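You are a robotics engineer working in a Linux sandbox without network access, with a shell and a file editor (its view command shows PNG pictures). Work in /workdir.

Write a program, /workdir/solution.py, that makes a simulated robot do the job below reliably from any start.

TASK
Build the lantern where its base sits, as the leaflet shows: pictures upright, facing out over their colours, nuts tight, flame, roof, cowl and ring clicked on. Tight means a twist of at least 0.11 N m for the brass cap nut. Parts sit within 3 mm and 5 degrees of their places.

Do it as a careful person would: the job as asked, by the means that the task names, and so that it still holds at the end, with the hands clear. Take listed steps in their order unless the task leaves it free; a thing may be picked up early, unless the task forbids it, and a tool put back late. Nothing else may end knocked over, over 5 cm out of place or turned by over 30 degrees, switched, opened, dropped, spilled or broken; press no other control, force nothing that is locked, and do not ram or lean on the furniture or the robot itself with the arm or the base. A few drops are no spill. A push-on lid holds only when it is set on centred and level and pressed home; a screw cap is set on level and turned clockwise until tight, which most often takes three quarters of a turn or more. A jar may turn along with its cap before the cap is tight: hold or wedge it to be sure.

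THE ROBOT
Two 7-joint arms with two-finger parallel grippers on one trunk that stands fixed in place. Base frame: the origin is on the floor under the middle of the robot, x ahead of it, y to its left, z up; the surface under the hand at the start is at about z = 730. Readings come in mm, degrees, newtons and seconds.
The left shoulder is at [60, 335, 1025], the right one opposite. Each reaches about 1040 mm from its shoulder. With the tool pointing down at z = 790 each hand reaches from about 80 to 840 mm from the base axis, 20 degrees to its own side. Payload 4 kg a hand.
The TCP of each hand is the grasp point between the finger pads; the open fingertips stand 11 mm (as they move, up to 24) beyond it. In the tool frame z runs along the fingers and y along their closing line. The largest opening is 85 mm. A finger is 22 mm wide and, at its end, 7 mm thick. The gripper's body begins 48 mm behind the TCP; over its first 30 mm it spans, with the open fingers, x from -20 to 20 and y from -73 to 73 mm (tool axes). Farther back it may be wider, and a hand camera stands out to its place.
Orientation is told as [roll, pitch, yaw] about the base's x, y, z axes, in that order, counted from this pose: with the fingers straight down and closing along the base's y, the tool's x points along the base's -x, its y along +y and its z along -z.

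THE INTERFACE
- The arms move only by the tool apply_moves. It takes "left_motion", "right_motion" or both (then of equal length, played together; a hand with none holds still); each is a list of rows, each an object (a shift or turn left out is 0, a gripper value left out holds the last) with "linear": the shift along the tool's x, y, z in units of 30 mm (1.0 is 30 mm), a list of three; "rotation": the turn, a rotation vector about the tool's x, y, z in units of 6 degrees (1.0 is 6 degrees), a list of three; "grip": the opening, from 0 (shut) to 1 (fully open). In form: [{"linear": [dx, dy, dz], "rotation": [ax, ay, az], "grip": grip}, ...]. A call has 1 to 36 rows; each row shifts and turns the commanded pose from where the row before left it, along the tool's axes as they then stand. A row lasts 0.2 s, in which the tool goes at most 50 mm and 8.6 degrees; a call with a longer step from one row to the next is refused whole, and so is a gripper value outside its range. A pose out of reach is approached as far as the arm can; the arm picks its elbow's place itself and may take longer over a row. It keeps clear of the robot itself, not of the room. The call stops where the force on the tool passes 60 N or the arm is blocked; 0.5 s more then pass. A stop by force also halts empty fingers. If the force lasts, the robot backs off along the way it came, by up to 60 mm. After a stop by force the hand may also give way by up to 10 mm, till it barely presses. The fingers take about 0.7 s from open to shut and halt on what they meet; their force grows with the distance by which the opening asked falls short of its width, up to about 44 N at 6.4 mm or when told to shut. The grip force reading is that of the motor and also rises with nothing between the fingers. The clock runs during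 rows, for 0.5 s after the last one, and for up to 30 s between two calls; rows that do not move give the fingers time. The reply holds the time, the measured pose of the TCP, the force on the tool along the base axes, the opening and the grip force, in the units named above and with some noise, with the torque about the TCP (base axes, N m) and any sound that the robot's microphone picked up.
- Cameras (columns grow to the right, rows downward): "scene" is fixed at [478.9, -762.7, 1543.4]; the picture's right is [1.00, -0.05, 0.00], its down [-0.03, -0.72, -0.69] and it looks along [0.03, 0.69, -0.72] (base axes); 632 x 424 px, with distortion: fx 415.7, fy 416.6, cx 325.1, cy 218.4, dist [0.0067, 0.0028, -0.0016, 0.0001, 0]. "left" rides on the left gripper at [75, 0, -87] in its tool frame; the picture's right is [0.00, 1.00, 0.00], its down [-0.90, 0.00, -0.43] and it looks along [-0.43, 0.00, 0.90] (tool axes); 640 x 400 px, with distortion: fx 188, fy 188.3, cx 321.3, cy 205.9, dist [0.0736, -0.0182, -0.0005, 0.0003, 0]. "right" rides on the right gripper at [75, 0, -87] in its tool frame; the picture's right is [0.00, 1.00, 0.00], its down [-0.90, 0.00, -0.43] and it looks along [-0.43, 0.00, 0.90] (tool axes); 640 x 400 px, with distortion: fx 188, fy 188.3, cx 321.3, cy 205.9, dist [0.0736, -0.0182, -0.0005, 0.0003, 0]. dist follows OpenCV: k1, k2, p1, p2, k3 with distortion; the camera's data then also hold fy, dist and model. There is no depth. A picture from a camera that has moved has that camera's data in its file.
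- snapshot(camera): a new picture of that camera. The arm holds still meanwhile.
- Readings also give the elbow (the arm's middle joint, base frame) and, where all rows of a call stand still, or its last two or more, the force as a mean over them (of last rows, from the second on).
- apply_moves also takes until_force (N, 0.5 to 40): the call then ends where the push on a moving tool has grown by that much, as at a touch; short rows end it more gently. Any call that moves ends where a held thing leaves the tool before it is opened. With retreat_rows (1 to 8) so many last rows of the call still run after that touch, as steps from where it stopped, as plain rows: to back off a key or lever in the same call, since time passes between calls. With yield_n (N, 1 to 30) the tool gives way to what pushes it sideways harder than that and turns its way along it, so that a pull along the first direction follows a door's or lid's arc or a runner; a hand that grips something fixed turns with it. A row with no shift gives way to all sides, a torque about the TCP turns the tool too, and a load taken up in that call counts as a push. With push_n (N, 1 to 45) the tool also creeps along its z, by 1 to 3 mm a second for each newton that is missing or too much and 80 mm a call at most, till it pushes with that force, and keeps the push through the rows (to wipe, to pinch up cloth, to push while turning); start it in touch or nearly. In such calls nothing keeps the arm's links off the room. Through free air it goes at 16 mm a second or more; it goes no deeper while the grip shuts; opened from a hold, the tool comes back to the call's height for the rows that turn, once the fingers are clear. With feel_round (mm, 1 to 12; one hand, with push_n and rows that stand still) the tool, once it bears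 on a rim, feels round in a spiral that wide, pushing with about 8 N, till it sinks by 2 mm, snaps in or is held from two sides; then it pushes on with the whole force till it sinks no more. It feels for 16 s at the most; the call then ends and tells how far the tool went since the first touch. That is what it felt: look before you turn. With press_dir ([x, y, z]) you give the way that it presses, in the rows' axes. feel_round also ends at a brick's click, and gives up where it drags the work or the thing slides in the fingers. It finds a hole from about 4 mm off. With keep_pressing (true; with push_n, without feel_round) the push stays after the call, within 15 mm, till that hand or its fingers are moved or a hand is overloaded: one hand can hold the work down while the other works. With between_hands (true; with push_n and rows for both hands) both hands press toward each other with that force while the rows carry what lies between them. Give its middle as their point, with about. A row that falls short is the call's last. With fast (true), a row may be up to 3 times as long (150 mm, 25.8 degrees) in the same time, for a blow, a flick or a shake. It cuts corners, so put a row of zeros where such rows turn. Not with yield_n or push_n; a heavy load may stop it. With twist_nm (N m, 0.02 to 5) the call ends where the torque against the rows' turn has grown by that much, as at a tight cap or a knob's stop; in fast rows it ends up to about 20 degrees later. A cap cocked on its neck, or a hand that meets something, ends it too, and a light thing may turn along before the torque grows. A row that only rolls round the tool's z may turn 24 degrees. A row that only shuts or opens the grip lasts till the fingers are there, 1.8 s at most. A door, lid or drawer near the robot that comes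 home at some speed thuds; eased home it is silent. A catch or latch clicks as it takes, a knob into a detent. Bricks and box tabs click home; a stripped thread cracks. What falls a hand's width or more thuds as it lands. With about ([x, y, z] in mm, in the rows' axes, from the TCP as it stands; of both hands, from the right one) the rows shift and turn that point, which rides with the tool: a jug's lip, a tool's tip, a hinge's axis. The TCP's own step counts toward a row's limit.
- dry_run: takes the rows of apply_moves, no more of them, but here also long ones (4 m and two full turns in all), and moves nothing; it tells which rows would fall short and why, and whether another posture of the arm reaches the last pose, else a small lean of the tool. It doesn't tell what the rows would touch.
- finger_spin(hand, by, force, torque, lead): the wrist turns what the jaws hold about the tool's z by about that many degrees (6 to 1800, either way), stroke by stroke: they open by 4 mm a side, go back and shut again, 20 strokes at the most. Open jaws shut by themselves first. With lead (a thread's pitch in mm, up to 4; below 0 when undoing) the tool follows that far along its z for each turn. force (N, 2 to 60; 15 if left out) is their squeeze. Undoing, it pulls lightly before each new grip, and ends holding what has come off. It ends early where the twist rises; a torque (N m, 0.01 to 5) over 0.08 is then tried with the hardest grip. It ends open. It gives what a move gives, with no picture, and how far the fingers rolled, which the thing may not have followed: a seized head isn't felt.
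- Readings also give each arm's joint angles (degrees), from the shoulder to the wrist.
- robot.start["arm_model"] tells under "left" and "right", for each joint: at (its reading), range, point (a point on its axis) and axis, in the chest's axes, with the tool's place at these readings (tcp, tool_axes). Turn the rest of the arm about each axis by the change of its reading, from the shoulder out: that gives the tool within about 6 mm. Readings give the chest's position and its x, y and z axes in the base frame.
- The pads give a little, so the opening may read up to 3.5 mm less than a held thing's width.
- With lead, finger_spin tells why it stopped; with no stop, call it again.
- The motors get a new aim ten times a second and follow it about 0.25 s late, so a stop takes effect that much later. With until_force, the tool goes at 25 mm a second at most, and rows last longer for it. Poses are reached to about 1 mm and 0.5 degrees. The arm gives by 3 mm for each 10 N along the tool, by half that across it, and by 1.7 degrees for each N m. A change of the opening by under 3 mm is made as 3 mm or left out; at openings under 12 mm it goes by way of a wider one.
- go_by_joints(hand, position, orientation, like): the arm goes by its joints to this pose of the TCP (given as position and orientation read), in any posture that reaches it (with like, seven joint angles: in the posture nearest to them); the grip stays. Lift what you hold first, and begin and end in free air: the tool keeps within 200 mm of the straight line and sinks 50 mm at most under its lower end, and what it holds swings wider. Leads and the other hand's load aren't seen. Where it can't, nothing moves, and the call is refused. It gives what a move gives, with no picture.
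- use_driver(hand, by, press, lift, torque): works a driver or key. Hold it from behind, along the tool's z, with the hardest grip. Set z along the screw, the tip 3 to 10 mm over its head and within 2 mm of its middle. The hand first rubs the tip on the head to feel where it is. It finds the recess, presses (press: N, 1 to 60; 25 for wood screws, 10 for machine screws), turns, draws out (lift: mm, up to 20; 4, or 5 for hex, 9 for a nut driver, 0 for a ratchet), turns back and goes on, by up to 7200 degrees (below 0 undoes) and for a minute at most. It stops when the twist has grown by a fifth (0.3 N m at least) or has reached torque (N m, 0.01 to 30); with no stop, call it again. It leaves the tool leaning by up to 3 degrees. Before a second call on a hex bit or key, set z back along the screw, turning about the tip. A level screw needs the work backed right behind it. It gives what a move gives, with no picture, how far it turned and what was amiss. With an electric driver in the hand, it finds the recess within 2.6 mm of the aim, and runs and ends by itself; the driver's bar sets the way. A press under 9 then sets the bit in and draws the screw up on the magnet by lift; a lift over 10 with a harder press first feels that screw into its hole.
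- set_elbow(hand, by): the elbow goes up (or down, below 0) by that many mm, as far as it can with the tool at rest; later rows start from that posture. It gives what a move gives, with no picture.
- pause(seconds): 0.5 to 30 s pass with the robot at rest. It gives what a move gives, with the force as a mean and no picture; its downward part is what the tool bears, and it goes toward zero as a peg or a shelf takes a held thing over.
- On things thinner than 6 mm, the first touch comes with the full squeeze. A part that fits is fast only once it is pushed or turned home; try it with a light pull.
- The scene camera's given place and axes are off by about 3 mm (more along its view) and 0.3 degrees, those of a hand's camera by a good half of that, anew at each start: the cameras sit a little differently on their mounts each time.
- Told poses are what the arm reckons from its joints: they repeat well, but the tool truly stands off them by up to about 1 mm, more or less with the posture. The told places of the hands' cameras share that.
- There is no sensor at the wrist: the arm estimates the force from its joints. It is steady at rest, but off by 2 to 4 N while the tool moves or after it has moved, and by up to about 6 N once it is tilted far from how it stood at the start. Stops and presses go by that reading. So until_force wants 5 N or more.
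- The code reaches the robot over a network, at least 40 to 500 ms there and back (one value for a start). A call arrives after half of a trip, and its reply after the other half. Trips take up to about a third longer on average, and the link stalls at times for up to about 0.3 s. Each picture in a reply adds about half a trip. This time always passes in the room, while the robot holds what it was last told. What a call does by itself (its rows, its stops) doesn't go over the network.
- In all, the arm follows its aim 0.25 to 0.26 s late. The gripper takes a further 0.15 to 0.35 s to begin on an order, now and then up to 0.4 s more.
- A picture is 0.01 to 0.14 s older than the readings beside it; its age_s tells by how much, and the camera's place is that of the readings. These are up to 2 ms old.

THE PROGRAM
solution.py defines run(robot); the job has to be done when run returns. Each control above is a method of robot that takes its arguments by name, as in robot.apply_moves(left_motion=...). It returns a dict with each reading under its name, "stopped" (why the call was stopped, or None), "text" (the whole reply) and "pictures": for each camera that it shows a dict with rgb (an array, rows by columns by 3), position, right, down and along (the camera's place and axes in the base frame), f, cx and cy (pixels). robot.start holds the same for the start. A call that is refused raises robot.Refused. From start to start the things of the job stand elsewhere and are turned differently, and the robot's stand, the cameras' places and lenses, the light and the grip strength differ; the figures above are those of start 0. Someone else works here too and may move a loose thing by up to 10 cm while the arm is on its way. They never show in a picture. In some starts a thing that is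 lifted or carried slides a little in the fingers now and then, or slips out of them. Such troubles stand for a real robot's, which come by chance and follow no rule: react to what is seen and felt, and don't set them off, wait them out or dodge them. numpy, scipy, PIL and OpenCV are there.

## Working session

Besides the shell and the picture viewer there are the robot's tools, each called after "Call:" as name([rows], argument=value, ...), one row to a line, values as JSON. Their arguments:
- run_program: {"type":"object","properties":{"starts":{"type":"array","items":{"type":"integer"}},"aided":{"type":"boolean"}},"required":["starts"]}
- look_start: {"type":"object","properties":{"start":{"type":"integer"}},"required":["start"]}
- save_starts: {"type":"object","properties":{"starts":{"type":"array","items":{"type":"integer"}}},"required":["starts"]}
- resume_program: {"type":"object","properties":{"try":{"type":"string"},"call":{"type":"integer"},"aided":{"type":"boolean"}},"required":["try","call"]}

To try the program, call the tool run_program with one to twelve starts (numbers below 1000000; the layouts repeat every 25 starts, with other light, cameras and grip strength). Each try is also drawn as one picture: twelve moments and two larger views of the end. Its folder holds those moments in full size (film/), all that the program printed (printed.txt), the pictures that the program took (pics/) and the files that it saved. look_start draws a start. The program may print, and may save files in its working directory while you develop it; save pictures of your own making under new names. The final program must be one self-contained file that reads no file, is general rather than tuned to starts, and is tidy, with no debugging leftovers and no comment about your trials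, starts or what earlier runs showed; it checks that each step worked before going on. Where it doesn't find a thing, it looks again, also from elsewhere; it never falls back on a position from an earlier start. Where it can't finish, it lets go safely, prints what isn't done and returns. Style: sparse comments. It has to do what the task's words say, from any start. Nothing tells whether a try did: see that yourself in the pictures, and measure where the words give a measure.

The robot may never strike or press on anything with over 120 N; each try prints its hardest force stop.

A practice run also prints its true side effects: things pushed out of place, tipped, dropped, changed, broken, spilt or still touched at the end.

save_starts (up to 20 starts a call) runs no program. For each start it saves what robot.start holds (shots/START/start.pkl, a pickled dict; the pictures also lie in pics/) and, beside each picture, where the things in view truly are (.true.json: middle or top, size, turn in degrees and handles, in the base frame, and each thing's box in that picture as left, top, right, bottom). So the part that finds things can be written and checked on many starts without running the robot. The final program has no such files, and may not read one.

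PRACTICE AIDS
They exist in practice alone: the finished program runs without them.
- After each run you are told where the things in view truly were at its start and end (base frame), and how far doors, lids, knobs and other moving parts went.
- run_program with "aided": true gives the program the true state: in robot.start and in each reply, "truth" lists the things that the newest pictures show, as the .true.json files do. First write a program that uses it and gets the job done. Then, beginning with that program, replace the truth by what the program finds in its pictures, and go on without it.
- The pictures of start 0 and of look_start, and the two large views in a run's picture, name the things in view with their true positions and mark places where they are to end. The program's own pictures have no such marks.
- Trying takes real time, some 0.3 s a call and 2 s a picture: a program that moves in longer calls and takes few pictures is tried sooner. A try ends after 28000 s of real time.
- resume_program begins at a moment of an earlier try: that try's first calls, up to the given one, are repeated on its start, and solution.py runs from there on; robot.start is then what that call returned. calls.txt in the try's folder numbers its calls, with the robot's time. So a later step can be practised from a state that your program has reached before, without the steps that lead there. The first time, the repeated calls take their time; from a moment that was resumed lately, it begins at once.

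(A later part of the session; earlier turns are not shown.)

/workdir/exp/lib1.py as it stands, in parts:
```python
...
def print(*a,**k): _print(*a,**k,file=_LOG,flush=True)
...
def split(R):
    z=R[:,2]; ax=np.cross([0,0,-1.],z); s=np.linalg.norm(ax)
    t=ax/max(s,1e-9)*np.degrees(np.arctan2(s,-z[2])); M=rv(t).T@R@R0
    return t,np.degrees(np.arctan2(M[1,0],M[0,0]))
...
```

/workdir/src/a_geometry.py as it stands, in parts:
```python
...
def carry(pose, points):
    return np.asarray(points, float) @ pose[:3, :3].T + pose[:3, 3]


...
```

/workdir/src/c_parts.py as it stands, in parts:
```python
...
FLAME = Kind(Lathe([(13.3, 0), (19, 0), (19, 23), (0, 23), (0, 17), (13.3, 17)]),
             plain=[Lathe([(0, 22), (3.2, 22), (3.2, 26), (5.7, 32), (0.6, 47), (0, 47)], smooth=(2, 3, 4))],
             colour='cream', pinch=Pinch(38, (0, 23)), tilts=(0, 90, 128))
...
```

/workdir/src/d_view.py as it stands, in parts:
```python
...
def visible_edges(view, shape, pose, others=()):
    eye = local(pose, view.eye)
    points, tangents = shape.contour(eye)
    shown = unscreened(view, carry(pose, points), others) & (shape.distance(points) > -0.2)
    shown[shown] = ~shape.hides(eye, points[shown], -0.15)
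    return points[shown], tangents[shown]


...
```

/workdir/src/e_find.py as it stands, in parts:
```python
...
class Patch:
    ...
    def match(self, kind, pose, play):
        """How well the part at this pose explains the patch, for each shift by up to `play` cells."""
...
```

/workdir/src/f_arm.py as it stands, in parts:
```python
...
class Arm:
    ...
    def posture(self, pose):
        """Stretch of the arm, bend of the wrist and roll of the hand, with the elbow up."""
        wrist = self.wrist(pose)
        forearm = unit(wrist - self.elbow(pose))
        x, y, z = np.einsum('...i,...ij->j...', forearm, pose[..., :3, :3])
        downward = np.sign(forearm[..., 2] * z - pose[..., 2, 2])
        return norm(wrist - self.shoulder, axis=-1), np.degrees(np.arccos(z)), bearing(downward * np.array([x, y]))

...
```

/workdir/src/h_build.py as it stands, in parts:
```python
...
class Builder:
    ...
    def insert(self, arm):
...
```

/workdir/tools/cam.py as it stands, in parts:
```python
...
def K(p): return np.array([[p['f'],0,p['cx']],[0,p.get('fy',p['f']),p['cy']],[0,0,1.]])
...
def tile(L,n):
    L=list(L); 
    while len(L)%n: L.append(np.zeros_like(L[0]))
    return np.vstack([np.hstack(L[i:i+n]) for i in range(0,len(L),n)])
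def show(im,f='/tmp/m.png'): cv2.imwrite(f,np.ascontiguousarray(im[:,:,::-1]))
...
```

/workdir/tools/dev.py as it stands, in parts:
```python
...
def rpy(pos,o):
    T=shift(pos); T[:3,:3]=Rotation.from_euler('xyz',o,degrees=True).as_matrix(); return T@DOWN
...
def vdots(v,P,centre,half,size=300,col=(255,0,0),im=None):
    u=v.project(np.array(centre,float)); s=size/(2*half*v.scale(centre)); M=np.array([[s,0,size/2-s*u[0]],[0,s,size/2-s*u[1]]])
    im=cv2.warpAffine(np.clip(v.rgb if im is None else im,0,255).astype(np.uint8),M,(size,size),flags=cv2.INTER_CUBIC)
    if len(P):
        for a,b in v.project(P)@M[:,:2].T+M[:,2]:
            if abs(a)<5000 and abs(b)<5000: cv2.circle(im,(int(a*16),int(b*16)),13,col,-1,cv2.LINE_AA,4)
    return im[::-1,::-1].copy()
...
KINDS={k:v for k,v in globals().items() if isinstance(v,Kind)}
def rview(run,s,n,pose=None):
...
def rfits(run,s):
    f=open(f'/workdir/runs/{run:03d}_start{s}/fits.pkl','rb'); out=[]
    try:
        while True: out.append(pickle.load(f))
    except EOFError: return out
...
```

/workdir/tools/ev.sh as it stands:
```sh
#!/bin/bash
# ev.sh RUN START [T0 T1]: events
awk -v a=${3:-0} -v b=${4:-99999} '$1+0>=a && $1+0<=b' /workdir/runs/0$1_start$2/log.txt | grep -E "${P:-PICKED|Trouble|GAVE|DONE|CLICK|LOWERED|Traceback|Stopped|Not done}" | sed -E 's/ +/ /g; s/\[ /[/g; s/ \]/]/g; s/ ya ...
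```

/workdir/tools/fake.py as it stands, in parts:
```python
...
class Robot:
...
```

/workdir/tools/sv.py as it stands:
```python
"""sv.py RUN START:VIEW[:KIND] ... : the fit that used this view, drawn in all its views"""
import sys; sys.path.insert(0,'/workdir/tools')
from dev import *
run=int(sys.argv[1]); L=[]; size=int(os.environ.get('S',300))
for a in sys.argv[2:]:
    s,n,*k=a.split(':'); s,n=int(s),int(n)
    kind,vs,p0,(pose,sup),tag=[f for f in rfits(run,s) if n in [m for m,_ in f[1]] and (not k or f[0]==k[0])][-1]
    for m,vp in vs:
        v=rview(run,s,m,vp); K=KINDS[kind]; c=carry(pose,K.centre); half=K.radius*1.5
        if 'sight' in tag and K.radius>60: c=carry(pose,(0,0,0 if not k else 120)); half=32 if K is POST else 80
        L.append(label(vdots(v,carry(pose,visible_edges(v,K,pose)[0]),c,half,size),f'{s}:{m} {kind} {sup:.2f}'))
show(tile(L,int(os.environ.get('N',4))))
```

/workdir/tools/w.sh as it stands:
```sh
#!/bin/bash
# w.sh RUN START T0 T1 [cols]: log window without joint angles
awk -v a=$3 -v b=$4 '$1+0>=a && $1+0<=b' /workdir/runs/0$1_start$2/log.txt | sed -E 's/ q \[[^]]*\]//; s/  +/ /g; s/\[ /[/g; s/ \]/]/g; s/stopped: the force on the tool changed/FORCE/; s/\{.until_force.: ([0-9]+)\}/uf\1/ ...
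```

```bash
cd /workdir && C=150 P="Trouble|GAVE|LOCATED|recognise|PICKED" tools/ev.sh 16 105 920 3900 | grep -v "recognise sun" | head -50; grep "FOUND cap" runs/016_start105/log.txt
```

```text
 920.3 Trouble: the left arm was held up.
1049.1 Trouble: the sun panel cannot be made out.
1202.0 Trouble: the sun panel cannot be made out.
1437.4 GAVE UP sun panel the sun panel is nowhere in sight
1452.7 PICKED leaf panel left cost 0.7 open 21 lean 9->9 T [-0.3 0.4 -23.6] tilt 0/0.3
1509.2 PICKED top frame right cost 3.9 open 45 lean 9->9 T [0.3 0.2 -10.7] tilt 9/0.3
1554.0 recognise cap nut [176, 177, 178] [483.7 329.5 748.1] score 0.72 [483.6 330. 748.7] tilt 0 cpu 1
1554.0 LOCATED cap nut [483.6 330. 748.7] cpu 1 T [0.4 -0. 0.3] tilt 0/0.5
1570.0 PICKED cap nut left cost 2.7 open 38.8 lean 27->27 T [-0. 0.7 -0.2] tilt 0/0.2
1855.9 recognise cap nut [185, 186, 187] [516.2 148.5 748.2] score 0.70 [516.6 148.4 749.2] tilt 0 cpu 1
1855.9 LOCATED cap nut [516.6 148.4 749.2] cpu 2 T [-0.6 0.6 -0.2] tilt 0/0.1
1872.7 PICKED cap nut left cost 2.1 open 38.8 lean 9->9 T [-0.6 1. -0.7] tilt 0/0.2
2123.6 recognise cap nut [194, 195, 196] [468.1 179.3 748.8] score 0.39 [468.6 179.4 749.1] tilt 0 cpu 2
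2123.6 recognise cap nut [194, 195, 196] [468.1 179.3 748.8] {'thorough': True} score 0.39 [468.6 179.4 749.1] tilt 0 cpu 7
2123.6 recognise cap nut [196, 195, 194] [469. 175.3 749.1] score 0.38 [468.6 179.4 749.1] tilt 0 cpu 3
2123.6 recognise cap nut [194, 196, 195] [400. 397.3 749.1] score 0.37 [387.9 415.7 740.2] tilt 90 cpu 1
2123.6 recognise cap nut [194, 196, 195] [406. 370.3 740.1] score 0.30 [422.4 358.3 740.] tilt 90 cpu 1
2123.6 recognise cap nut [194, 196, 195] [418. 352.3 749.1] score 0.31 [422.3 358.5 740.] tilt 90 cpu 1
2123.6 recognise cap nut [194, 195, 196] [433. 106.3 749.1] score 0.26 [417.3 92.9 740.] tilt 90 cpu 1
2123.6 recognise cap nut [194, 195, 196] [400. 79.3 749.1] score 0.43 [390.6 69.5 740.] tilt 90 cpu 1
2123.6 recognise cap nut [194, 195, 196] [421. 94.3 740.1] score 0.26 [414.8 92.5 740.7] tilt 90 cpu 1
2123.6 recognise cap nut [194, 196, 195] [421. 418.3 740.1] score 0.46 [416. 430.4 740.1] tilt 90 cpu 1
2154.2 recognise cap nut [197, 198, 199] [416. 430.4 740.1] score 0.20 [423.3 416.7 739.6] tilt 90 cpu 1
2154.2 recognise cap nut [197, 198, 199] [416. 430.4 740.1] {'thorough': True} score 0.20 [423.3 416.7 739.6] tilt 90 cpu 6
2209.7 recognise cap nut [205, 200, 201] [469. 175.3 749.1] score 0.38 [468.6 179. 748.4] tilt 0 cpu 3
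2266.4 recognise cap nut [219, 215, 214] [469. 175.3 749.1] score 0.36 [469.7 174.4 748.7] tilt 90 cpu 3
2323.6 recognise cap nut [230, 228, 229] [469. 172.3 749.1] score 0.30 [468.7 179.5 748.3] tilt 0 cpu 2
2323.6 GAVE UP cap nut the cap nut is nowhere in sight
  91.2 FOUND cap nut [483.7 329.5 748.1] 0
  91.2 FOUND cap nut [516.2 148.5 748.2] 0
  91.2 FOUND cap nut [468.1 179.3 748.8] 0
  91.2 FOUND cap nut [ 447.6 -174.2  742.7] 30
```

```bash
cd /workdir && tools/w.sh 16 108 140 160 200; echo; tools/w.sh 16 108 470 530 230 | head -50
```

```text
 141.7 r move 33 [651.2 -305.9 810.5] [-0.1 -19.9 -29.9] F [-1. 0.1 1.3] g 85.1 0.2
 141.7 recognise candle cup [21, 22, 23] [605.2 -280.1 750.5] score 0.72 [605.4 -280.1 750.9] tilt 0 cpu 1
 141.7 LOCATED candle cup [605.4 -280.1 750.9] cpu 2 TRUE-est [0.6 0.1 -0.9] tilt 0/0.3 yaw -90.0
 150.5 r move 29 [606.9 -280.7 814.5] [-0.2 0.4 142.1] F [-0.6 2.4 0.9] g 66.5 0.0
 150.5 fit CUP [24] sup 0.60 d [-0.2 0.1 -0.] rot [0.1 0.1 0.] -> [605.2 -280. 739.4] t0.3@-163 off
 151.6 r pick 2 [606.8 -280.5 797.1] [-0.2 0.4 142.2] F [1.2 2.3 1.1] g 66.0 0.2
 153.2 r pick 4 uf7 [606.8 -280.9 772.2] [0.1 0.1 142.2] F [-0.2 2.1 -0.9] g 66.0 0.1
 154.0 MOVED flame top [576.0, -340.0, 758.0] [583.0, -344.0, 758.0] 90 install/pick
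 154.0 r pick 1 [606.6 -280.8 768.5] [0.1 0.1 142.2] F [-0.8 3.1 0.6] g 66.0 0.1
 155.0 MOVED flame top [583.0, -344.0, 758.0] [596.0, -350.0, 758.0] 90 install/pick
 155.0 r pick 2 [606.4 -281.2 770.7] [-0.2 0.5 141.7] F [-0.4 0.3 0.7] g 66.5 0.0
 156.0 r pick 2 [606.2 -280.9 770.2] [-0.3 -0.2 141.6] F [0.7 0.8 1.6] g 66.5 0.1
 157.7 r pick 1 [606.3 -280.9 770.3] [-0.3 -0.2 141.6] F [0.9 0.9 1.5] g 47.6 37.0
 159.3 r lift 5 [606.2 -280.8 814.7] [-0.3 -0.2 141.6] F [0.8 1.7 1.1] g 47.6 36.9
 159.3 PICKED candle cup right cost 1.4 open 66 lean 0->0 TRUE-est [1. -0.3 -0.3] tilt 0/0.4 yaw -90.0

 474.1 r move 9 [586.8 -399.8 833.1] [-0.3 -0.4 -126.1] F [0.5 0.2 0.2] g 56.4 0.1
 474.1 fit FLAME [56] sup 0.55 d [0.1 0.4 -0.] rot [-0.1 0.1 0.] -> [586.4 -398.5 763.4] t0.4@-39 off
 475.2 r pick 2 [586.3 -399.2 815.6] [-0.4 -0.4 -126.1] F [0.1 2.4 1.4] g 56.4 0.1
 476.8 r pick 4 uf7 [586.3 -399.5 790.7] [-0.4 -0.4 -126.1] F [0.9 0. -0.3] g 56.4 0.0
 477.6 r pick 1 [586.2 -399.4 788.] [-0.4 -0.4 -126.1] F [0.9 1.4 1.] g 56.4 0.1
 478.6 r pick 2 [586.5 -398.3 788.7] [-0.7 0. -125.6] F [1.7 0.6 -0.6] g 56.4 0.1
 479.6 r pick 2 [586.9 -398.5 788.8] [-0.2 0.3 -126.1] F [-0.1 1.1 0.] g 56.4 0.1
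 480.8 r pick 1 [587. -398.6 788.8] [-0.1 0.1 -126.1] F [-0.8 1.5 1.9] g 38.0 36.6
 482.4 r lift 5 [586.9 -398.8 833.8] [-0.1 0.1 -126.1] F [-0.5 2.6 0.4] g 38.0 37.1
 482.4 PICKED flame top right cost 0.8 open 56 lean 0->0 TRUE-est [0.3 0. -24.9] tilt 180/0.1 yaw 143.0
 486.6 r move 17 [659.7 -74.3 858.3] [0.4 0. -100.3] F [1.3 0.6 1.3] g 38.0 36.7
 486.6 SHORT left install/insert/post_helper 23 t hand would fall short: row 20, 21, 22, 23 (row 20: the arm would meet the other arm; short by 18.0 mm and 2.0 degrees; another posture of the arm reaches the last pose) real 48
 494.2 l post_helper 26 [566.6 -72.1 792.7] [0.1 74.9 -179.6] F [-1.7 -3.3 -2.2] g 85.1 0.1
 495.0 r sight 1 [659.6 -74.1 858.3] [0.4 0. -100.3] F [-0.3 0.5 0.8] g 38.0 36.5
 495.0 fit BATTERY [57, 58] sup 0.42 d [-0.4 -0.5 0.2] rot [0.1 -0. 0.] -> [658.9 -75.4 758.5] t0.1@-92 off [0.1 0.5 -0.1] [-0.4 1.1 -1.1]
 495.0 fit BODY [57, 58] sup 0.64 d [-0.4 -0.3 0.3] rot [-0. 0.1 -0.] -> [659. -75.3 754.7] t0.1@42 off [0.1 0.5 -0.1] [-0.4 1.1 -1.1]
 495.0 held FLAME [57, 58] sup 0.47 d [0. -0.7 -0.2] rot [-0.1 0. 0.] off [0.1 0.5 -0.1] [-0.4 1.1 -1.1] cpu 1
 495.0 SIGHT flame top part [659.7 -75. 832.7] t0.4@161 seat [658.9 -75.8 794.4] t0.0@0 yaw 29.7/29.9 TRUE-est [0.4 -0. -24.2] tilt 180/0.4 yaw 169.0
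 498.1 r insert 5 uf7 [659.9 -73.5 858.3] [0.4 0. -100.3] F [0.3 -0.3 1.] g 38.0 36.3 stopped in row 3 (right hand): the force on the tool changed by as much as was asked; the commanded pose now lies on the row's line, as far alon
 499.1 r insert 2 [661.7 -73.1 857.3] [0.8 0.4 -100.3] F [-1. -1.7 25.1] g 38.0 36.9
 499.1 Trouble: the right arm was held up.
 506.8 l move 26 [450.8 526.4 999.5] [0.1 -0.1 -179.8] F [-0.3 -0.3 1.] g 85.1 0.0
 507.6 r lift 1 uf12 [662.2 -73.3 857.5] [0.8 0.5 -100.3] F [2.3 0.5 18.4] g 38.0 37.1
 508.8 r lift 3 [658.2 -75.3 860.7] [-0.1 -0.1 -100.3] F [2.2 0.8 -0.3] g 38.0 36.7
 508.8 Trouble: the right arm was held up.
 509.6 r lift 1 uf12 [659.4 -74.9 866.5] [0. -0.1 -100.3] F [0.4 1.4 0.3] g 38.0 36.2
 510.8 r lift 3 [658.9 -75.4 886.1] [0. -0.1 -100.3] F [0. 0.7 0.9] g 38.0 36.8
 514.8 r move 16 [588.8 -398.5 830.2] [-0.5 0.3 -125.6] F [0.8 0.6 0.6] g 38.0 36.5
 517.0 r put_down 8 uf7 [588.7 -397.7 792.6] [-0.5 0.3 -125.6] F [0.5 2. 2.3] g 38.0 36.6
 518.6 r put_down 5 uf7 [588.9 -397.7 788.7] [-0.5 0.3 -125.6] F [0. 1.4 1.2] g 38.0 37.2
 519.4 r put_down 1 [590.8 -398. 789.2] [-0.5 0.3 -125.6] F [-0.2 1.5 1.8] g 38.0 36.9
 520.6 r release 1 [590.7 -398. 789.2] [-0.5 0.3 -125.6] F [-0.4 1.5 1.9] g 47.6 0.0
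 522.2 r release 5 [591. -398.4 833.7] [-0.5 0.4 -125.6] F [1.1 2.2 2.4] g 47.6 0.0
 525.1 r move 11 [449. -525.5 999.8] [-0.3 -0.1 -179.7] F [1. 1. 0.9] g 47.6 0.1
 528.0 r move 11 [578.7 -398.9 827.1] [-0.2 -20.2 -179.8] F [1.3 1. 0.7] g 85.1 0.1
```

```bash
cd /workdir && C=150 P="Trouble|GAVE|LOCATED|recognise flame|PICKED|MOVED|LOWERED|DONE" tools/ev.sh 16 108 100 760 | head -60; S=320 python tools/sv.py 16 105:194:NUT 108:57:FLAME
```

```text
 141.7 LOCATED candle cup [605.4 -280.1 750.9] cpu 2 T [0.6 0.1 -0.9] tilt 0/0.3
 154.0 MOVED flame top [576.0, -340.0, 758.0] [583.0, -344.0, 758.0] 90 install/pick
 155.0 MOVED flame top [583.0, -344.0, 758.0] [596.0, -350.0, 758.0] 90 install/pick
 159.3 PICKED candle cup right cost 1.4 open 66 lean 0->0 T [1. -0.3 -0.3] tilt 0/0.4
 183.3 LOWERED candle cup proud 0.4 T [0.5 0.2 -0.4] tilt 0/0.4
 186.9 DONE candle cup  T [0.6 -0.1 0.1] tilt 0/0.0
 204.3 LOCATED candle body [629.6 -477.8 749.] cpu 2 T [0.4 -0.2 0.] tilt 90/89.7
 219.2 PICKED candle body right cost 2.0 open 56 lean 37->54 T [0.1 0.7 0.1] tilt 90/89.9
 230.6 MOVED candle body [514.0, 31.0, 762.0] [515.0, 34.0, 759.0] 0 install/set_aside/put_down/release
 258.1 LOCATED candle body [513.8 33. 760.2] cpu 2 T [1.2 1. -1.2] tilt 0/0.4
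 281.6 PICKED candle body right cost 1.0 open 56 lean 9->9 T [0.8 -0.5 -0.9] tilt 0/0.5
 304.9 LOWERED candle body proud 15.9 T [0.6 0. -0.4] tilt 0/0.1
 310.2 LOWERED candle body proud 0.8 T [1.1 -0.1 -0.3] tilt 0/0.3
 313.4 DONE candle body  T [0.6 0.9 0.6] tilt 0/0.0
 337.6 LOCATED battery [686.2 -564. 754.4] cpu 8 T [-0.2 -0. 0.6] tilt 0/0.6
 361.1 PICKED battery right cost 2.1 open 44 lean 1->0 T [1.2 -0.6 0.3] tilt 0/0.6
 388.9 LOWERED battery proud 35.4 T [-1.3 -0.3 0.4] tilt 6/0.2
 402.0 LOWERED battery proud 1.3 T [-1.6 -0.3 0.4] tilt 6/1.5
 405.2 DONE battery  T [-0.4 -1.1 0.6] tilt 0/0.0
 423.3 recognise flame top [49, 50, 51] [564.5 -360.9 757.6] score 0.43 [580.7 -371.8 757.4] tilt 89 cpu 4
 423.3 recognise flame top [49, 50, 51] [564.5 -360.9 757.6] {'thorough': True} score 0.52 [583. -371.5 758.6] tilt 90 cpu 8
 423.3 LOCATED flame top [583. -371.5 758.6] cpu 13 T [13. 21.5 -0.6] tilt 90/89.8
 447.4 PICKED flame top right cost 1.9 open 56 lean 45->45 T [12. 21.1 -0.8] tilt 91/89.9
 467.8 recognise flame top [53, 54, 55] [585.9 -398.4 786.8] score 0.73 [586.5 -399.1 786.9] tilt 0 cpu 3
 467.8 LOCATED flame top [586.5 -399.1 786.9] cpu 4 T [0.5 0.1 -24.9] tilt 180/0.4
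 482.4 PICKED flame top right cost 0.8 open 56 lean 0->0 T [0.3 0. -24.9] tilt 180/0.1
 499.1 Trouble: the right arm was held up.
 508.8 Trouble: the right arm was held up.
 535.9 recognise flame top [59, 60, 61] [590.4 -398.8 787.1] score 0.69 [590.1 -398.1 786.9] tilt 0 cpu 3
 535.9 LOCATED flame top [590.1 -398.1 786.9] cpu 4 T [0.9 0.1 -24.9] tilt 180/0.3
 553.8 PICKED flame top right cost 0.8 open 56 lean 0->0 T [0.6 0.2 -24.] tilt 179/0.3
 572.7 Trouble: the right arm was held up.
 582.2 Trouble: the right arm was held up.
 593.9 MOVED flame top [590.0, -398.0, 767.0] [619.0, -386.0, 758.0] 90 recover/put_down/release
 609.2 recognise flame top [65, 66, 67] [589.5 -398. 789.9] score 0.28 [605.4 -389.6 757.7] tilt 90 cpu 3
 609.2 recognise flame top [65, 66, 67] [589.5 -398. 789.9] {'thorough': True} score 0.28 [606.2 -388.8 756.3] tilt 97 cpu 9
 609.2 recognise flame top [66, 67, 65] [630.4 -388.9 750.4] score 0.76 [618. -385.8 758.5] tilt 90 cpu 3
 636.6 recognise flame top [68, 69, 70] [618. -385.8 758.5] score 0.77 [618.1 -385.7 758.4] tilt 90 cpu 4
 636.6 LOCATED flame top [618.1 -385.7 758.4] cpu 20 T [0.9 -0.3 -0.4] tilt 90/89.7
 654.6 PICKED flame top right cost 2.2 open 56 lean 45->45 T [1. 0.3 -0.5] tilt 90/89.7
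 678.2 recognise flame top [72, 73, 74] [586.5 -290.8 763.4] score 0.70 [586.4 -290.5 762.3] tilt 0 cpu 4
 678.2 LOCATED flame top [586.4 -290.5 762.3] cpu 4 T [0.6 -0.5 -0.3] tilt 0/0.3
 691.6 PICKED flame top right cost 0.8 open 56 lean 0->0 T [0.8 -0.7 -0.2] tilt 0/0.5
 714.9 LOWERED flame top proud 1.6 T [1.6 -0.7 0.4] tilt 0/0.1
 744.2 DONE flame top  T [2.6 -0.1 1.1] tilt 0/0.0
 754.9 PICKED post right cost 2.0 open 38 lean 27->27 T [1.4 -0.3 0.1] tilt 0/0.4
```

View /tmp/m.png

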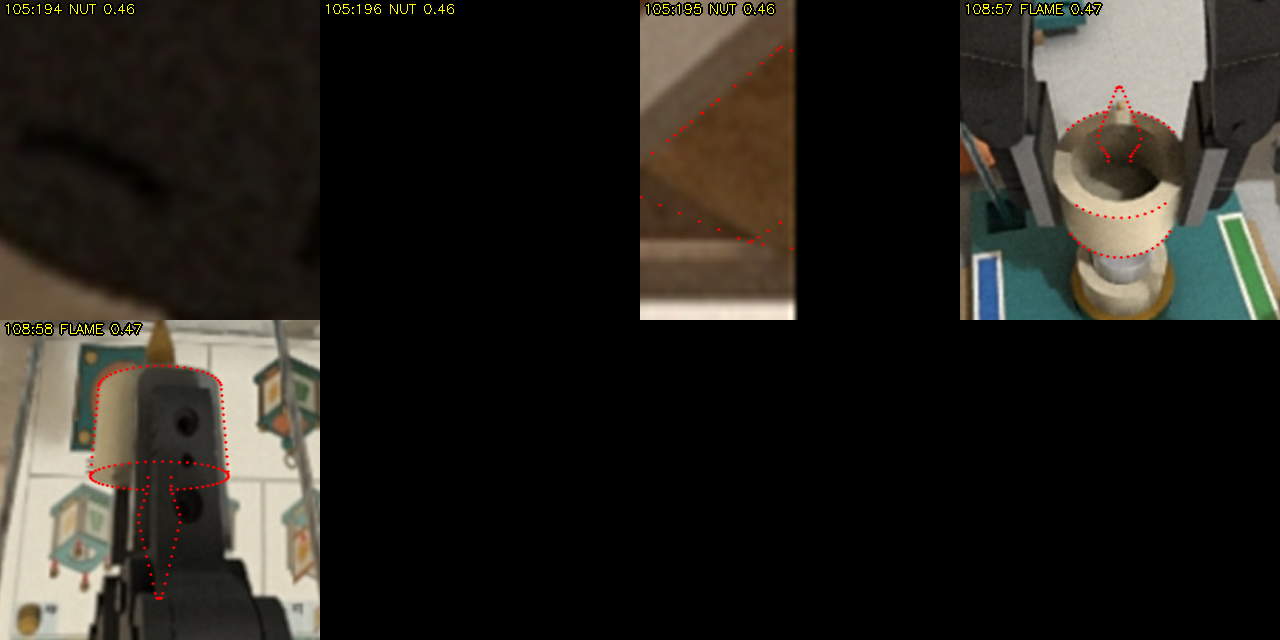

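```bash
cd /workdir && cat > /tmp/a.py <<'E'
import sys; sys.path.insert(0,'/workdir/tools')
from dev import *
L=[]
for run,s,n,k in [(16,105,194,'NUT'),(16,108,49,'FLAME')]:
    kind,vs,p0,(pose,sup),tag=[f for f in rfits(run,s) if n in [m for m,_ in f[1]] and f[0]==k][0 if k=='NUT' else 1]
    for m,vp in vs:
        v=rview(run,s,m,vp); K=KINDS[k]
        L.append(vdots(v,carry(pose,visible_edges(v,K,pose)[0])[::2],carry(pose,K.centre),K.radius*2.2,330))
for f in rfits(16,108):
    if f[0]=='FLAME' and 'survey' in f[4]:
        kind,vs,p0,(pose,sup),tag=f; print(p0,sup,[m for m,_ in vs])
        if sup>.42:
          for m,vp in vs:
            v=rview(16,108,m); L.append(vdots(v,carry(pose,visible_edges(v,FLAME,pose)[0])[::2],carry(pose,FLAME.centre),60,330))
show(tile(L,3))
E
python /tmp/a.py
```

```text
[ 573.37 -358.95  750.38] 0.5272210700763007 [13, 18, 19]
[ 633.37 -469.95  741.38] 0.4474619450679119 [13, 17, 18]
[876.37  16.05 750.38] 0.37594907836742397 [15, 10, 11]
[417.37  22.05 741.38] 0.33102834314381735 [15, 8, 7]
[828.37 223.05 741.38] 0.2820672232860837 [16, 11, 10]
[ 420.37 -127.95  741.38] 0.2723167325944577 [4, 6, 20]
[825.37 163.05 741.38] 0.2962168563858262 [16, 11, 10]
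[822.37  97.05 741.38] 0.2924437135501562 [5, 11, 10]
```

View /tmp/m.png

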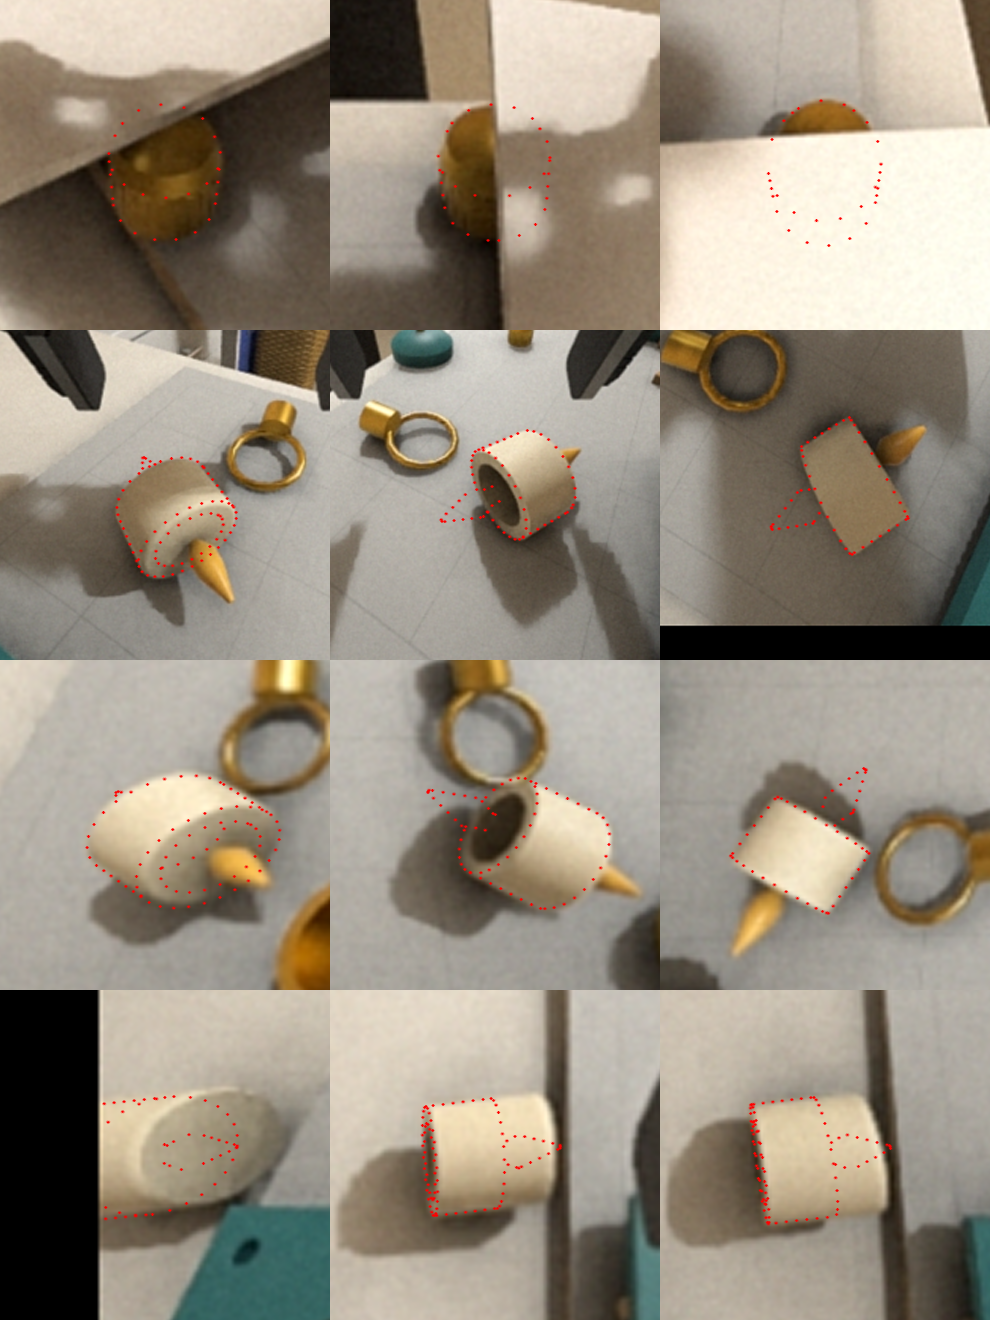

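```bash
cd /workdir && grep -E "SHORT|Trouble|PICKED (ring|flame)|UNFOLDED" runs/016_start122/log.txt | grep -v post_helper | sed -E 's/ +/ /g' | cut -c1-260 | head -24; grep -E "SHORT|Trouble|PICKED (ring|flame)|UNFOLDED" runs/016_start101/log.txt | grep -v post_helper | sed -E 's/ +/ /g' | cut -c1-260 | head -14
```

```text
 10.2 UNFOLDED left survey
 19.7 UNFOLDED right survey
 524.2 PICKED flame top right cost 2.6 open 56 lean 37->54 TRUE-est [ 0.1 1.3 -1. ] tilt 90/90.2 yaw -59.0
 570.8 PICKED flame top right cost 1.2 open 56 lean 19->18 TRUE-est [ 0.1 -0.4 0.1] tilt 0/0.3 yaw -99.0
2396.5 UNFOLDED right install/locate/inspect/park
2633.8 PICKED ring right cost 4.0 open 58.4 lean 64->45 
2633.8 SHORT right install/set_aside/put_down/move 24 d would fall short: row 20, 21, 22 (row 20: joint 7 at its end (1 is at the shoulder); short by 11.0 mm and 6.0 degrees; another posture of the arm reaches the last pose) real 123
2637.6 Trouble: the robot refused a move: it found no way there; nothing moved.
2705.4 PICKED ring right cost 3.9 open 58.4 lean 55->54 
2705.4 SHORT right install/set_aside/put_down/move 24 uld fall short: row 19, 20, 21, 22 (row 19: joint 7 at its end (1 is at the shoulder); short by 11.0 mm and 5.0 degrees; another posture of the arm reaches the last pose) real 133
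2709.3 Trouble: the robot refused a move: it found no way there; nothing moved.
2776.0 PICKED ring right cost 4.7 open 58.4 lean 65->45 
2776.0 SHORT right install/set_aside/put_down/move 24 d would fall short: row 20, 21, 22 (row 20: joint 7 at its end (1 is at the shoulder); short by 11.0 mm and 6.0 degrees; another posture of the arm reaches the last pose) real 142
2779.9 Trouble: the robot refused a move: it found no way there; nothing moved.
2845.6 PICKED ring right cost 4.3 open 58.4 lean 64->45 
2845.6 SHORT right install/set_aside/put_down/move 24 d would fall short: row 20, 21, 22 (row 20: joint 7 at its end (1 is at the shoulder); short by 11.0 mm and 6.0 degrees; another posture of the arm reaches the last pose) real 151
2849.5 Trouble: the robot refused a move: it found no way there; nothing moved.
2920.5 PICKED ring right cost 4.5 open 58.4 lean 47->63 
2975.6 PICKED ring left cost 2.9 open 22.4 lean 9->9 
 9.2 UNFOLDED left survey
 18.4 UNFOLDED right survey
 582.1 PICKED flame top right cost 4.1 open 56 lean 33->63 TRUE-est [ 0.5 0.4 -0.1] tilt 90/89.7 yaw -95.0
 582.1 SHORT right install/set_aside/put_down/move 30 hand would fall short: row 27, 28 (row 27: joint 7 at its end (1 is at the shoulder); short by 10.0 mm and 6.0 degrees; another posture of the arm reaches the last pose) real 66
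 593.6 Trouble: the robot refused a move: it found no way there; nothing moved.
 655.4 PICKED flame top right cost 4.0 open 56 lean 33->63 TRUE-est [ 0.2 0.2 -0.2] tilt 90/89.8 yaw -95.0
 655.4 SHORT right install/set_aside/put_down/move 30 hand would fall short: row 27, 28 (row 27: joint 7 at its end (1 is at the shoulder); short by 10.0 mm and 6.0 degrees; another posture of the arm reaches the last pose) real 73
 675.1 UNFOLDED right install/set_aside/put_down/move
 726.5 PICKED flame top right cost 0.7 open 56 lean 1->0 TRUE-est [-0.2 -0.3 -0.2] tilt 0/0.8 yaw 167.0
1885.3 Trouble: a cap nut is not tight yet.
2719.1 PICKED ring right cost 8.5 open 35.8 lean 9->1 
2766.7 PICKED ring right cost 4.4 open 58.4 lean 47->54 
2830.1 PICKED ring left cost 2.1 open 22.4 lean 45->45 
```

```bash
cd /workdir && cat tools/fake.py tools/smoke.py | head -120; grep -h SHORT runs/016_*/log.txt | sed -E 's/.*SHORT (left|right) ([a-z_\/]*) .*\(row [0-9]+: ([^;]*);.*/\2 \3/' | sort | uniq -c | sort -rn | head -20
```

```text
"""Kinematic dry run of the whole builder with perception replaced by stored poses."""
import sys,time; sys.path.insert(0,'/workdir/tools')
import dev
from dev import *
cv2.setNumThreads(1)
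class Robot:
    class Refused(Exception): pass
    def __init__(s,n):
        s.start=start(n); s.T={h:rpy(s.start[h+'_position'],s.start[h+'_orientation']) for h in('left','right')}; s.g={'left':85,'right':85}; s.t=0; s.n=0; s.pics=0; s.width=0; s.twists=0
    def reply(s,stopped=None,text=''):
        r={'stopped':stopped,'text':text,'time':s.t}; s.n+=1; s.t+=0.3
        for h,T in s.T.items():
            r[h+'_position']=list(T[:3,3]); r[h+'_orientation']=list(Rotation.from_matrix((T@DOWN)[:3,:3]).as_euler('xyz',degrees=True)); r[h+'_finger_gap']=s.g[h]
            r[h+'_contact_force']=[0,0,0]; r[h+'_moment']=[0,0,0]; r[h+'_grasp_force']=0; r[h+'_joint angles']=[1]*7; r[h+'_elbow']=[0,0,1400]
        return r
    def apply_moves(s,**k):
        for h in s.T:
            for row in k.get(h+'_motion',[]):
                l=np.array(row.get('linear',[0,0,0]))*30; a=np.array(row.get('rotation',[0,0,0]))*6; f=3 if k.get('fast') else 1
                assert norm(l)<=50*f and norm(a)<=8.6*f,(l,a)
                s.T[h]=s.T[h]@shift(l)@turn(a); s.t+=max(0.2,norm(l)/25*('until_force' in k))
                if 'grip' in row: s.g[h]=max(row['grip']*85,s.width); s.t+=0.5
                arm=[a for a in s.b.arms if a.side==h][0]
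                if arm.strain(s.T[h])>3: print('   strain',h,np.round(arm.posture(s.T[h])))
        s.t+=0.5
        return s.reply(text='heard: snap' if sys._getframe(4).f_code.co_name=='bear_down' or sys._getframe(5).f_code.co_name=='bear_down' else '')
    def go_by_joints(s,hand,position,orientation,like): s.T[hand]=rpy(position,orientation); s.t+=8; return s.reply()
    def dry_run(s,**k): assert len(list(k.values())[0])<=36; return {'text':'every row is in reach'}
    def pause(s,seconds): s.t+=seconds; return s.reply()
    def finger_spin(s,hand,**k): s.t+=10; s.g[hand]=28; return s.reply(text='the twist at the wrist rose to the torque asked for')
    def snapshot(s,camera):
        p=dict(s.start['pictures'][camera]); T=s.T[camera]; s.pics+=1
        p['position']=carry(T,CAMERA_AT); R=T[:3,:3]; p['right']=R@Y; p['down']=R@[-.9026,0,-.4305]; p['along']=R@[-.4305,0,.9026]
        return {'pictures':{camera:p},'text':'','stopped':None}
def go(n,only=None):
    poses=pickle.load(open(f'/workdir/tools/found{n}.pkl','rb')); site=shift(660,-25+Y0.get(n,0),759)
    r=Robot(n); b=r.b=Builder(r)
    dev.find_base=lambda *a: site
    dev.calibrate=lambda *a:(np.eye(4),site,0.8)
    dev.fit=lambda shape,pose,*a,**k:(pose,0.8)
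    def disc(self,parts,views):
        for p in parts:
            p.pose=poses[self.parts.index(p)]
            if p.pose is None: p.pose=self.laid(p.shape,turn(p.shape.tilts[1]*X),carry(site,(-150,-450,0)))
    def sp(self,views):
        for p,rack in zip([p for p in self.parts if p.mark],[RACKS[i] for i in (2,1,0,3)]): p.pose=site@rack; p.certain=True
        return True
    dev.fit_held=lambda shape,pose,*a:pose
    Scene.discover=disc; Scene.sort_panels=sp; Scene.recognise=lambda self,part,*a,**k:(0.8,part.pose); Scene.anchor=lambda *a:None
    def wrap(name):
        f=getattr(Builder,name)
        def g(*a,**k):
            t0=time.time()
            if name=='take_hold': r.width=a[2]
            if name=='pick':
                part,t=a[:2]; r.width=t.width; T=part.pose@t.grip; E=t.goal@t.grip
                print('%5.0fs %-12s at %s tilt %3.0f | %-5s cost %.1f open %d lean %2.0f->%2.0f post %s -> %s grip %s%s'%(r.t,part.name,np.round(part.centre),angle(part.pose[:3,2],Z),t.arm.side,t.cost,t.opening,angle(T[:3,2],-Z),angle(E[:3,2],-Z),np.round(t.arm.posture(T)),np.round(t.arm.posture(E)),np.round(t.grip[:3,3]),'' if apart(t.goal,part.seat)[0]<1 else ' DETOUR %s'%np.round(t.goal[:3,3])),flush=True)
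            out=f(b,*a,**k)
            if time.time()-t0>8: print('      slow',name,int(time.time()-t0))
            if name=='post_helper' and out is None: print('      no helper')
            if name=='inspect' and len(out)<3: print('      few views',len(out))
            return out
        setattr(b,name,g)
    for nm in 'pick','plan','post_helper','inspect','move','take_hold': wrap(nm)
    t0=time.time()
    try: b.build()
    except (Mishap,Lost) as m: print('STOP',m)
    print('start',n,'sim',int(r.t),'calls',r.n,'pics',r.pics,'cpu',int(time.time()-t0))
if __name__=='__main__':
    for n in map(int,sys.argv[1:]): go(n)
"""Runs the dev build (solution.py) on the fake robot; real perception code is executed once per kind, results ignored."""
import sys,os,time; sys.path.insert(0,'/workdir/tools')
import fake,pickle,numpy as np
n=int(sys.argv[1]) if len(sys.argv)>1 else 8
os.makedirs(f'/tmp/smoke_start{n}',exist_ok=True); os.chdir(f'/tmp/smoke_start{n}')
G={'__name__':'sol'}; exec(compile(open('/workdir/solution.py').read(),'/workdir/solution.py','exec'),G)
poses=pickle.load(open(f'/workdir/tools/found{n}.pkl','rb')); site=fake.shift(660,-25+fake.Y0.get(n,0),759)
r=fake.Robot(n); B,S=G['Builder'],G['Scene']; seen={}
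def once(f,result,k=2):
    def g(*a,**kw):
        seen[f]=seen.get(f,0)+1
        if seen[f]<=k: f(*a,**kw)
        return result(*a,**kw)
    return g
G['find_base']=once(G['find_base'],lambda *a:site); G['calibrate']=once(G['calibrate'],lambda *a:(np.eye(4),site,0.8))
fn='_fit' if '_fit' in G else 'fit'; G[fn]=once(G[fn],lambda s,p,*a,**k:(p,0.8),150)
def disc(self,parts,views):
    for p in parts: p.pose=poses[self.parts.index(p)]
def sp(self,views):
    for p,k in zip([p for p in self.parts if p.mark],(2,1,0,3)): p.pose=site@G['RACKS'][k]; p.certain=True
    return True
S.discover=once(S.discover,disc); S.sort_panels=once(S.sort_panels,sp); S.recognise=once(S.recognise,lambda s,p,*a,**k:(0.8,np.eye(4) if p.pose is None else p.pose),20)
S.anchor=once(S.anchor,lambda s,v,*a:setattr(v,'offset',np.zeros(3)),30)
pick,init=B.take_hold,B.__init__
def p2(s,a,t,w): r.width=w; return pick(s,a,t,w)
def i2(s,robot): r.b=s; init(s,robot)
B.take_hold,B.__init__=p2,i2
G['run'](r); print('sim',int(r.t),'calls',r.n,'pics',r.pics)
if os.path.exists('log.txt'): os.system('grep -A12 -E "Traceback|Trouble|GAVE" log.txt | cut -c1-200 | head -40; grep -c DONE log.txt')
     17 install/insert/post_helper the arm would meet the other arm
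     10 install/insert/post_helper joint 4 at its end (1 is at the shoulder)
      6 install/set_aside/put_down/move joint 7 at its end (1 is at the shoulder)
```

```bash
cd /workdir && cat > /tmp/a.py <<'E'
import sys,re; sys.path.insert(0,'/workdir/tools')
from fake import *
b=Builder(Robot(0)); R=[]
for f in sorted(glob.glob('/workdir/runs/016_start*/log.txt')):
    for l in open(f):
        m=re.match(r' *([\d.]+) +([lr]) (\w*) \d+ .*?\[([^\]]*)\] \[([^\]]*)\] F .* q \[([^\]]*)\]',l)
        if m:
            arm=b.arms[m[2]=='r']; T=rpy(np.array(m[4].split(),float),np.array(m[5].split(),float)); q=np.array(m[6].split(),float)
            R.append([*arm.posture(T),*q,arm.sign,float(m[1]),int(f.split('start')[1].split('/')[0])])
R=np.array(R); d=(-R[:,9]*R[:,10]-R[:,2]+180)%360-180
print(len(R),np.percentile(d,[0.1,1,5,50,95,99,99.9]))
for lo,hi in [(0,25),(25,35),(35,50),(50,80),(80,120)]:
    k=(R[:,1]>=lo)&(R[:,1]<hi); print(lo,hi,k.sum(),np.percentile(d[k],[0,1,5,50,95,99,100]))
for lo,hi in [(250,400),(400,500),(500,600),(600,700),(700,750)]:
    k=(R[:,0]>=lo)&(R[:,0]<hi); print('s',lo,hi,k.sum(),np.percentile(d[k],[0,1,5,50,95,99,100]), np.percentile(R[k,5],[1,50,99]))
k=np.abs(R[:,9])>168; print(np.round(R[k][::6]).astype(int)[:25])
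E
python /tmp/a.py; grep -A4 "2633.8 PICKED" runs/016_start122/log.txt | cut -c1-250;  grep -B2 "2633.8 PICKED" runs/016_start122/log.txt | cut -c1-250; grep -A3 "655.4 SHORT" runs/016_start101/log.txt | cut -c1-250;  grep -A3 "675.1 UNF" runs/016_start101/log.txt | cut -c1-250
```

```text
8570 [-178.83 -107.88  -31.19    1.73   35.59  119.7   179.17]
0 25 27 [-40.62 -38.34 -31.03   2.39  53.56 102.09 116.98]
25 35 455 [-161.27 -107.03  -54.39    5.83   45.94  130.49  173.28]
35 50 1644 [-179.12 -139.05  -47.73    1.65   49.41  136.64  179.18]
50 80 4784 [-179.51 -117.64  -25.86    1.91   33.96  143.29  179.9 ]
80 120 1660 [-48.43 -32.75 -13.77   1.35  17.26  21.53  46.66]
s 250 400 271 [-178.29 -174.97 -113.37   14.47  149.    174.15  177.1 ] [-72.3 -19.   95.9]
s 400 500 1003 [-179.32 -178.46  -93.56   -0.55  119.51  178.98  179.9 ] [-76.    -1.    72.98]
s 500 600 1908 [-179.51  -64.38  -39.5     0.04   44.14   84.88  178.6 ] [-80.   -14.    84.79]
s 600 700 4204 [-110.92  -30.18  -20.11    2.55   26.33   33.17  158.  ] [-77.97 -14.    59.  ]
s 700 750 1184 [-18.99 -11.66  -9.15   1.37  14.    17.19  19.52] [-74.    -3.    46.38]
[[ 399   62    8   91   65   41  118   81   27 -170   -1  678  101]
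 [ 395   57   -5   46   59  -10  117  125   64 -171    1  283  102]
 [ 434   65    6   34   65   -1  110   93   66 -175   -1 2941  112]]
2633.8 PICKED ring right cost 4.0 open 58.4 lean 64->45 
2633.8 SHORT right install/set_aside/put_down/move 24 d would fall short: row 20, 21, 22 (row 20: joint 7 at its end (1 is at the shoulder); short by 11.0 mm and 6.0 degrees; another posture of the arm reaches the last pose) real 123
2637.6     r move 12  [ 437.7   66.  1070.1] [   7.5   63.3 -173.2] F [ 2.   2.7 -0.2] M [-0.28, 0.29, -0.99] g 40.0 43.9 q [  92   25   22  106 -110  -56   63]
2637.6 Trouble: the robot refused a move: it found no way there; nothing moved.
2639.7     r lift 5  [ 438.    68.6 1114.8] [   7.3   63.3 -173.4] F [ 2.8  1.5 -0.5] M [-0.12, 0.63, -0.55] g 40.0 44.2 q [  91   22   21  101 -113  -59   72]
2632.0     r pick 1  [437.3  63.3 751.5] [   7.5   63.6 -173.2] F [1.4 2.  1. ] M [-0.31, 0.36, -0.56] g 40.0 44.1 q [ 94  68  26 110 -89 -40   7]
2633.8     r lift 5  [437.9  65.5 796.7] [   7.4   63.6 -173.3] F [ 2.1  3.3 -0.6] M [-0.24, 0.28, -0.71] g 40.0 43.7 q [ 94  62  26 112 -91 -40  13]
2633.8 PICKED ring right cost 4.0 open 58.4 lean 64->45 
 655.4 SHORT right install/set_aside/put_down/move 30  hand would fall short: row 27, 28 (row 27: joint 7 at its end (1 is at the shoulder); short by 10.0 mm and 6.0 degrees; another posture of the arm reaches the last pose) real 73
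 664.0     r move 36  [ 490.8 -416.4 1016.4] [-20.4 -26.4  68.2] F [-0.6 -1.9 -2.3] M [0.28, -0.37, -0.21] g 37.6 36.1 q [-65  12 -40 112 -29  42 -71]
 666.9     r move 11  [ 490.7 -416.3 1068.3] [ 22.2 -25.2 -15.4] F [ 0.5 -2.2 -2.1] M [0.44, -0.28, -0.14] g 37.6 36.5 q [ -56    6  -27  106  -31   53 -146]
 675.1     r unfold go_by_joints  [ 498.6  -83.3 1069.6] [ -0.3  63.2 159.8] F [-1.1 -3.  -0.1] M [0.24, -0.08, -0.09] g 37.6 36.5 q [  93   24   41  112   64   52 -119]
 675.1 UNFOLDED right install/set_aside/put_down/move
 678.0     r move 11  [497.2 -83.6 803.2] [  0.3  62.9 160.1] F [ 0.4 -1.2  0. ] M [-0.04, -0.1, -0.26] g 37.6 36.3 q [  91   65   41  118   81   27 -170]
 680.4     r put_down 8 {'until_force': 7} [497.5 -83.5 766. ] [  0.4  62.9 160.2] F [-0.1 -1.1  1. ] M [0.13, 0.04, -0.29] g 37.6 36.7 q [  92   72   42  116   81   23 -175]
 682.2     r put_down 5 {'until_force': 7} [498.  -83.6 761.5] [  0.3  63.  160. ] F [-0.6 -1.   2.6] M [0.25, 0.17, -0.28] g 37.6 36.1 q [  93   73   43  116   80   22 -175]
```

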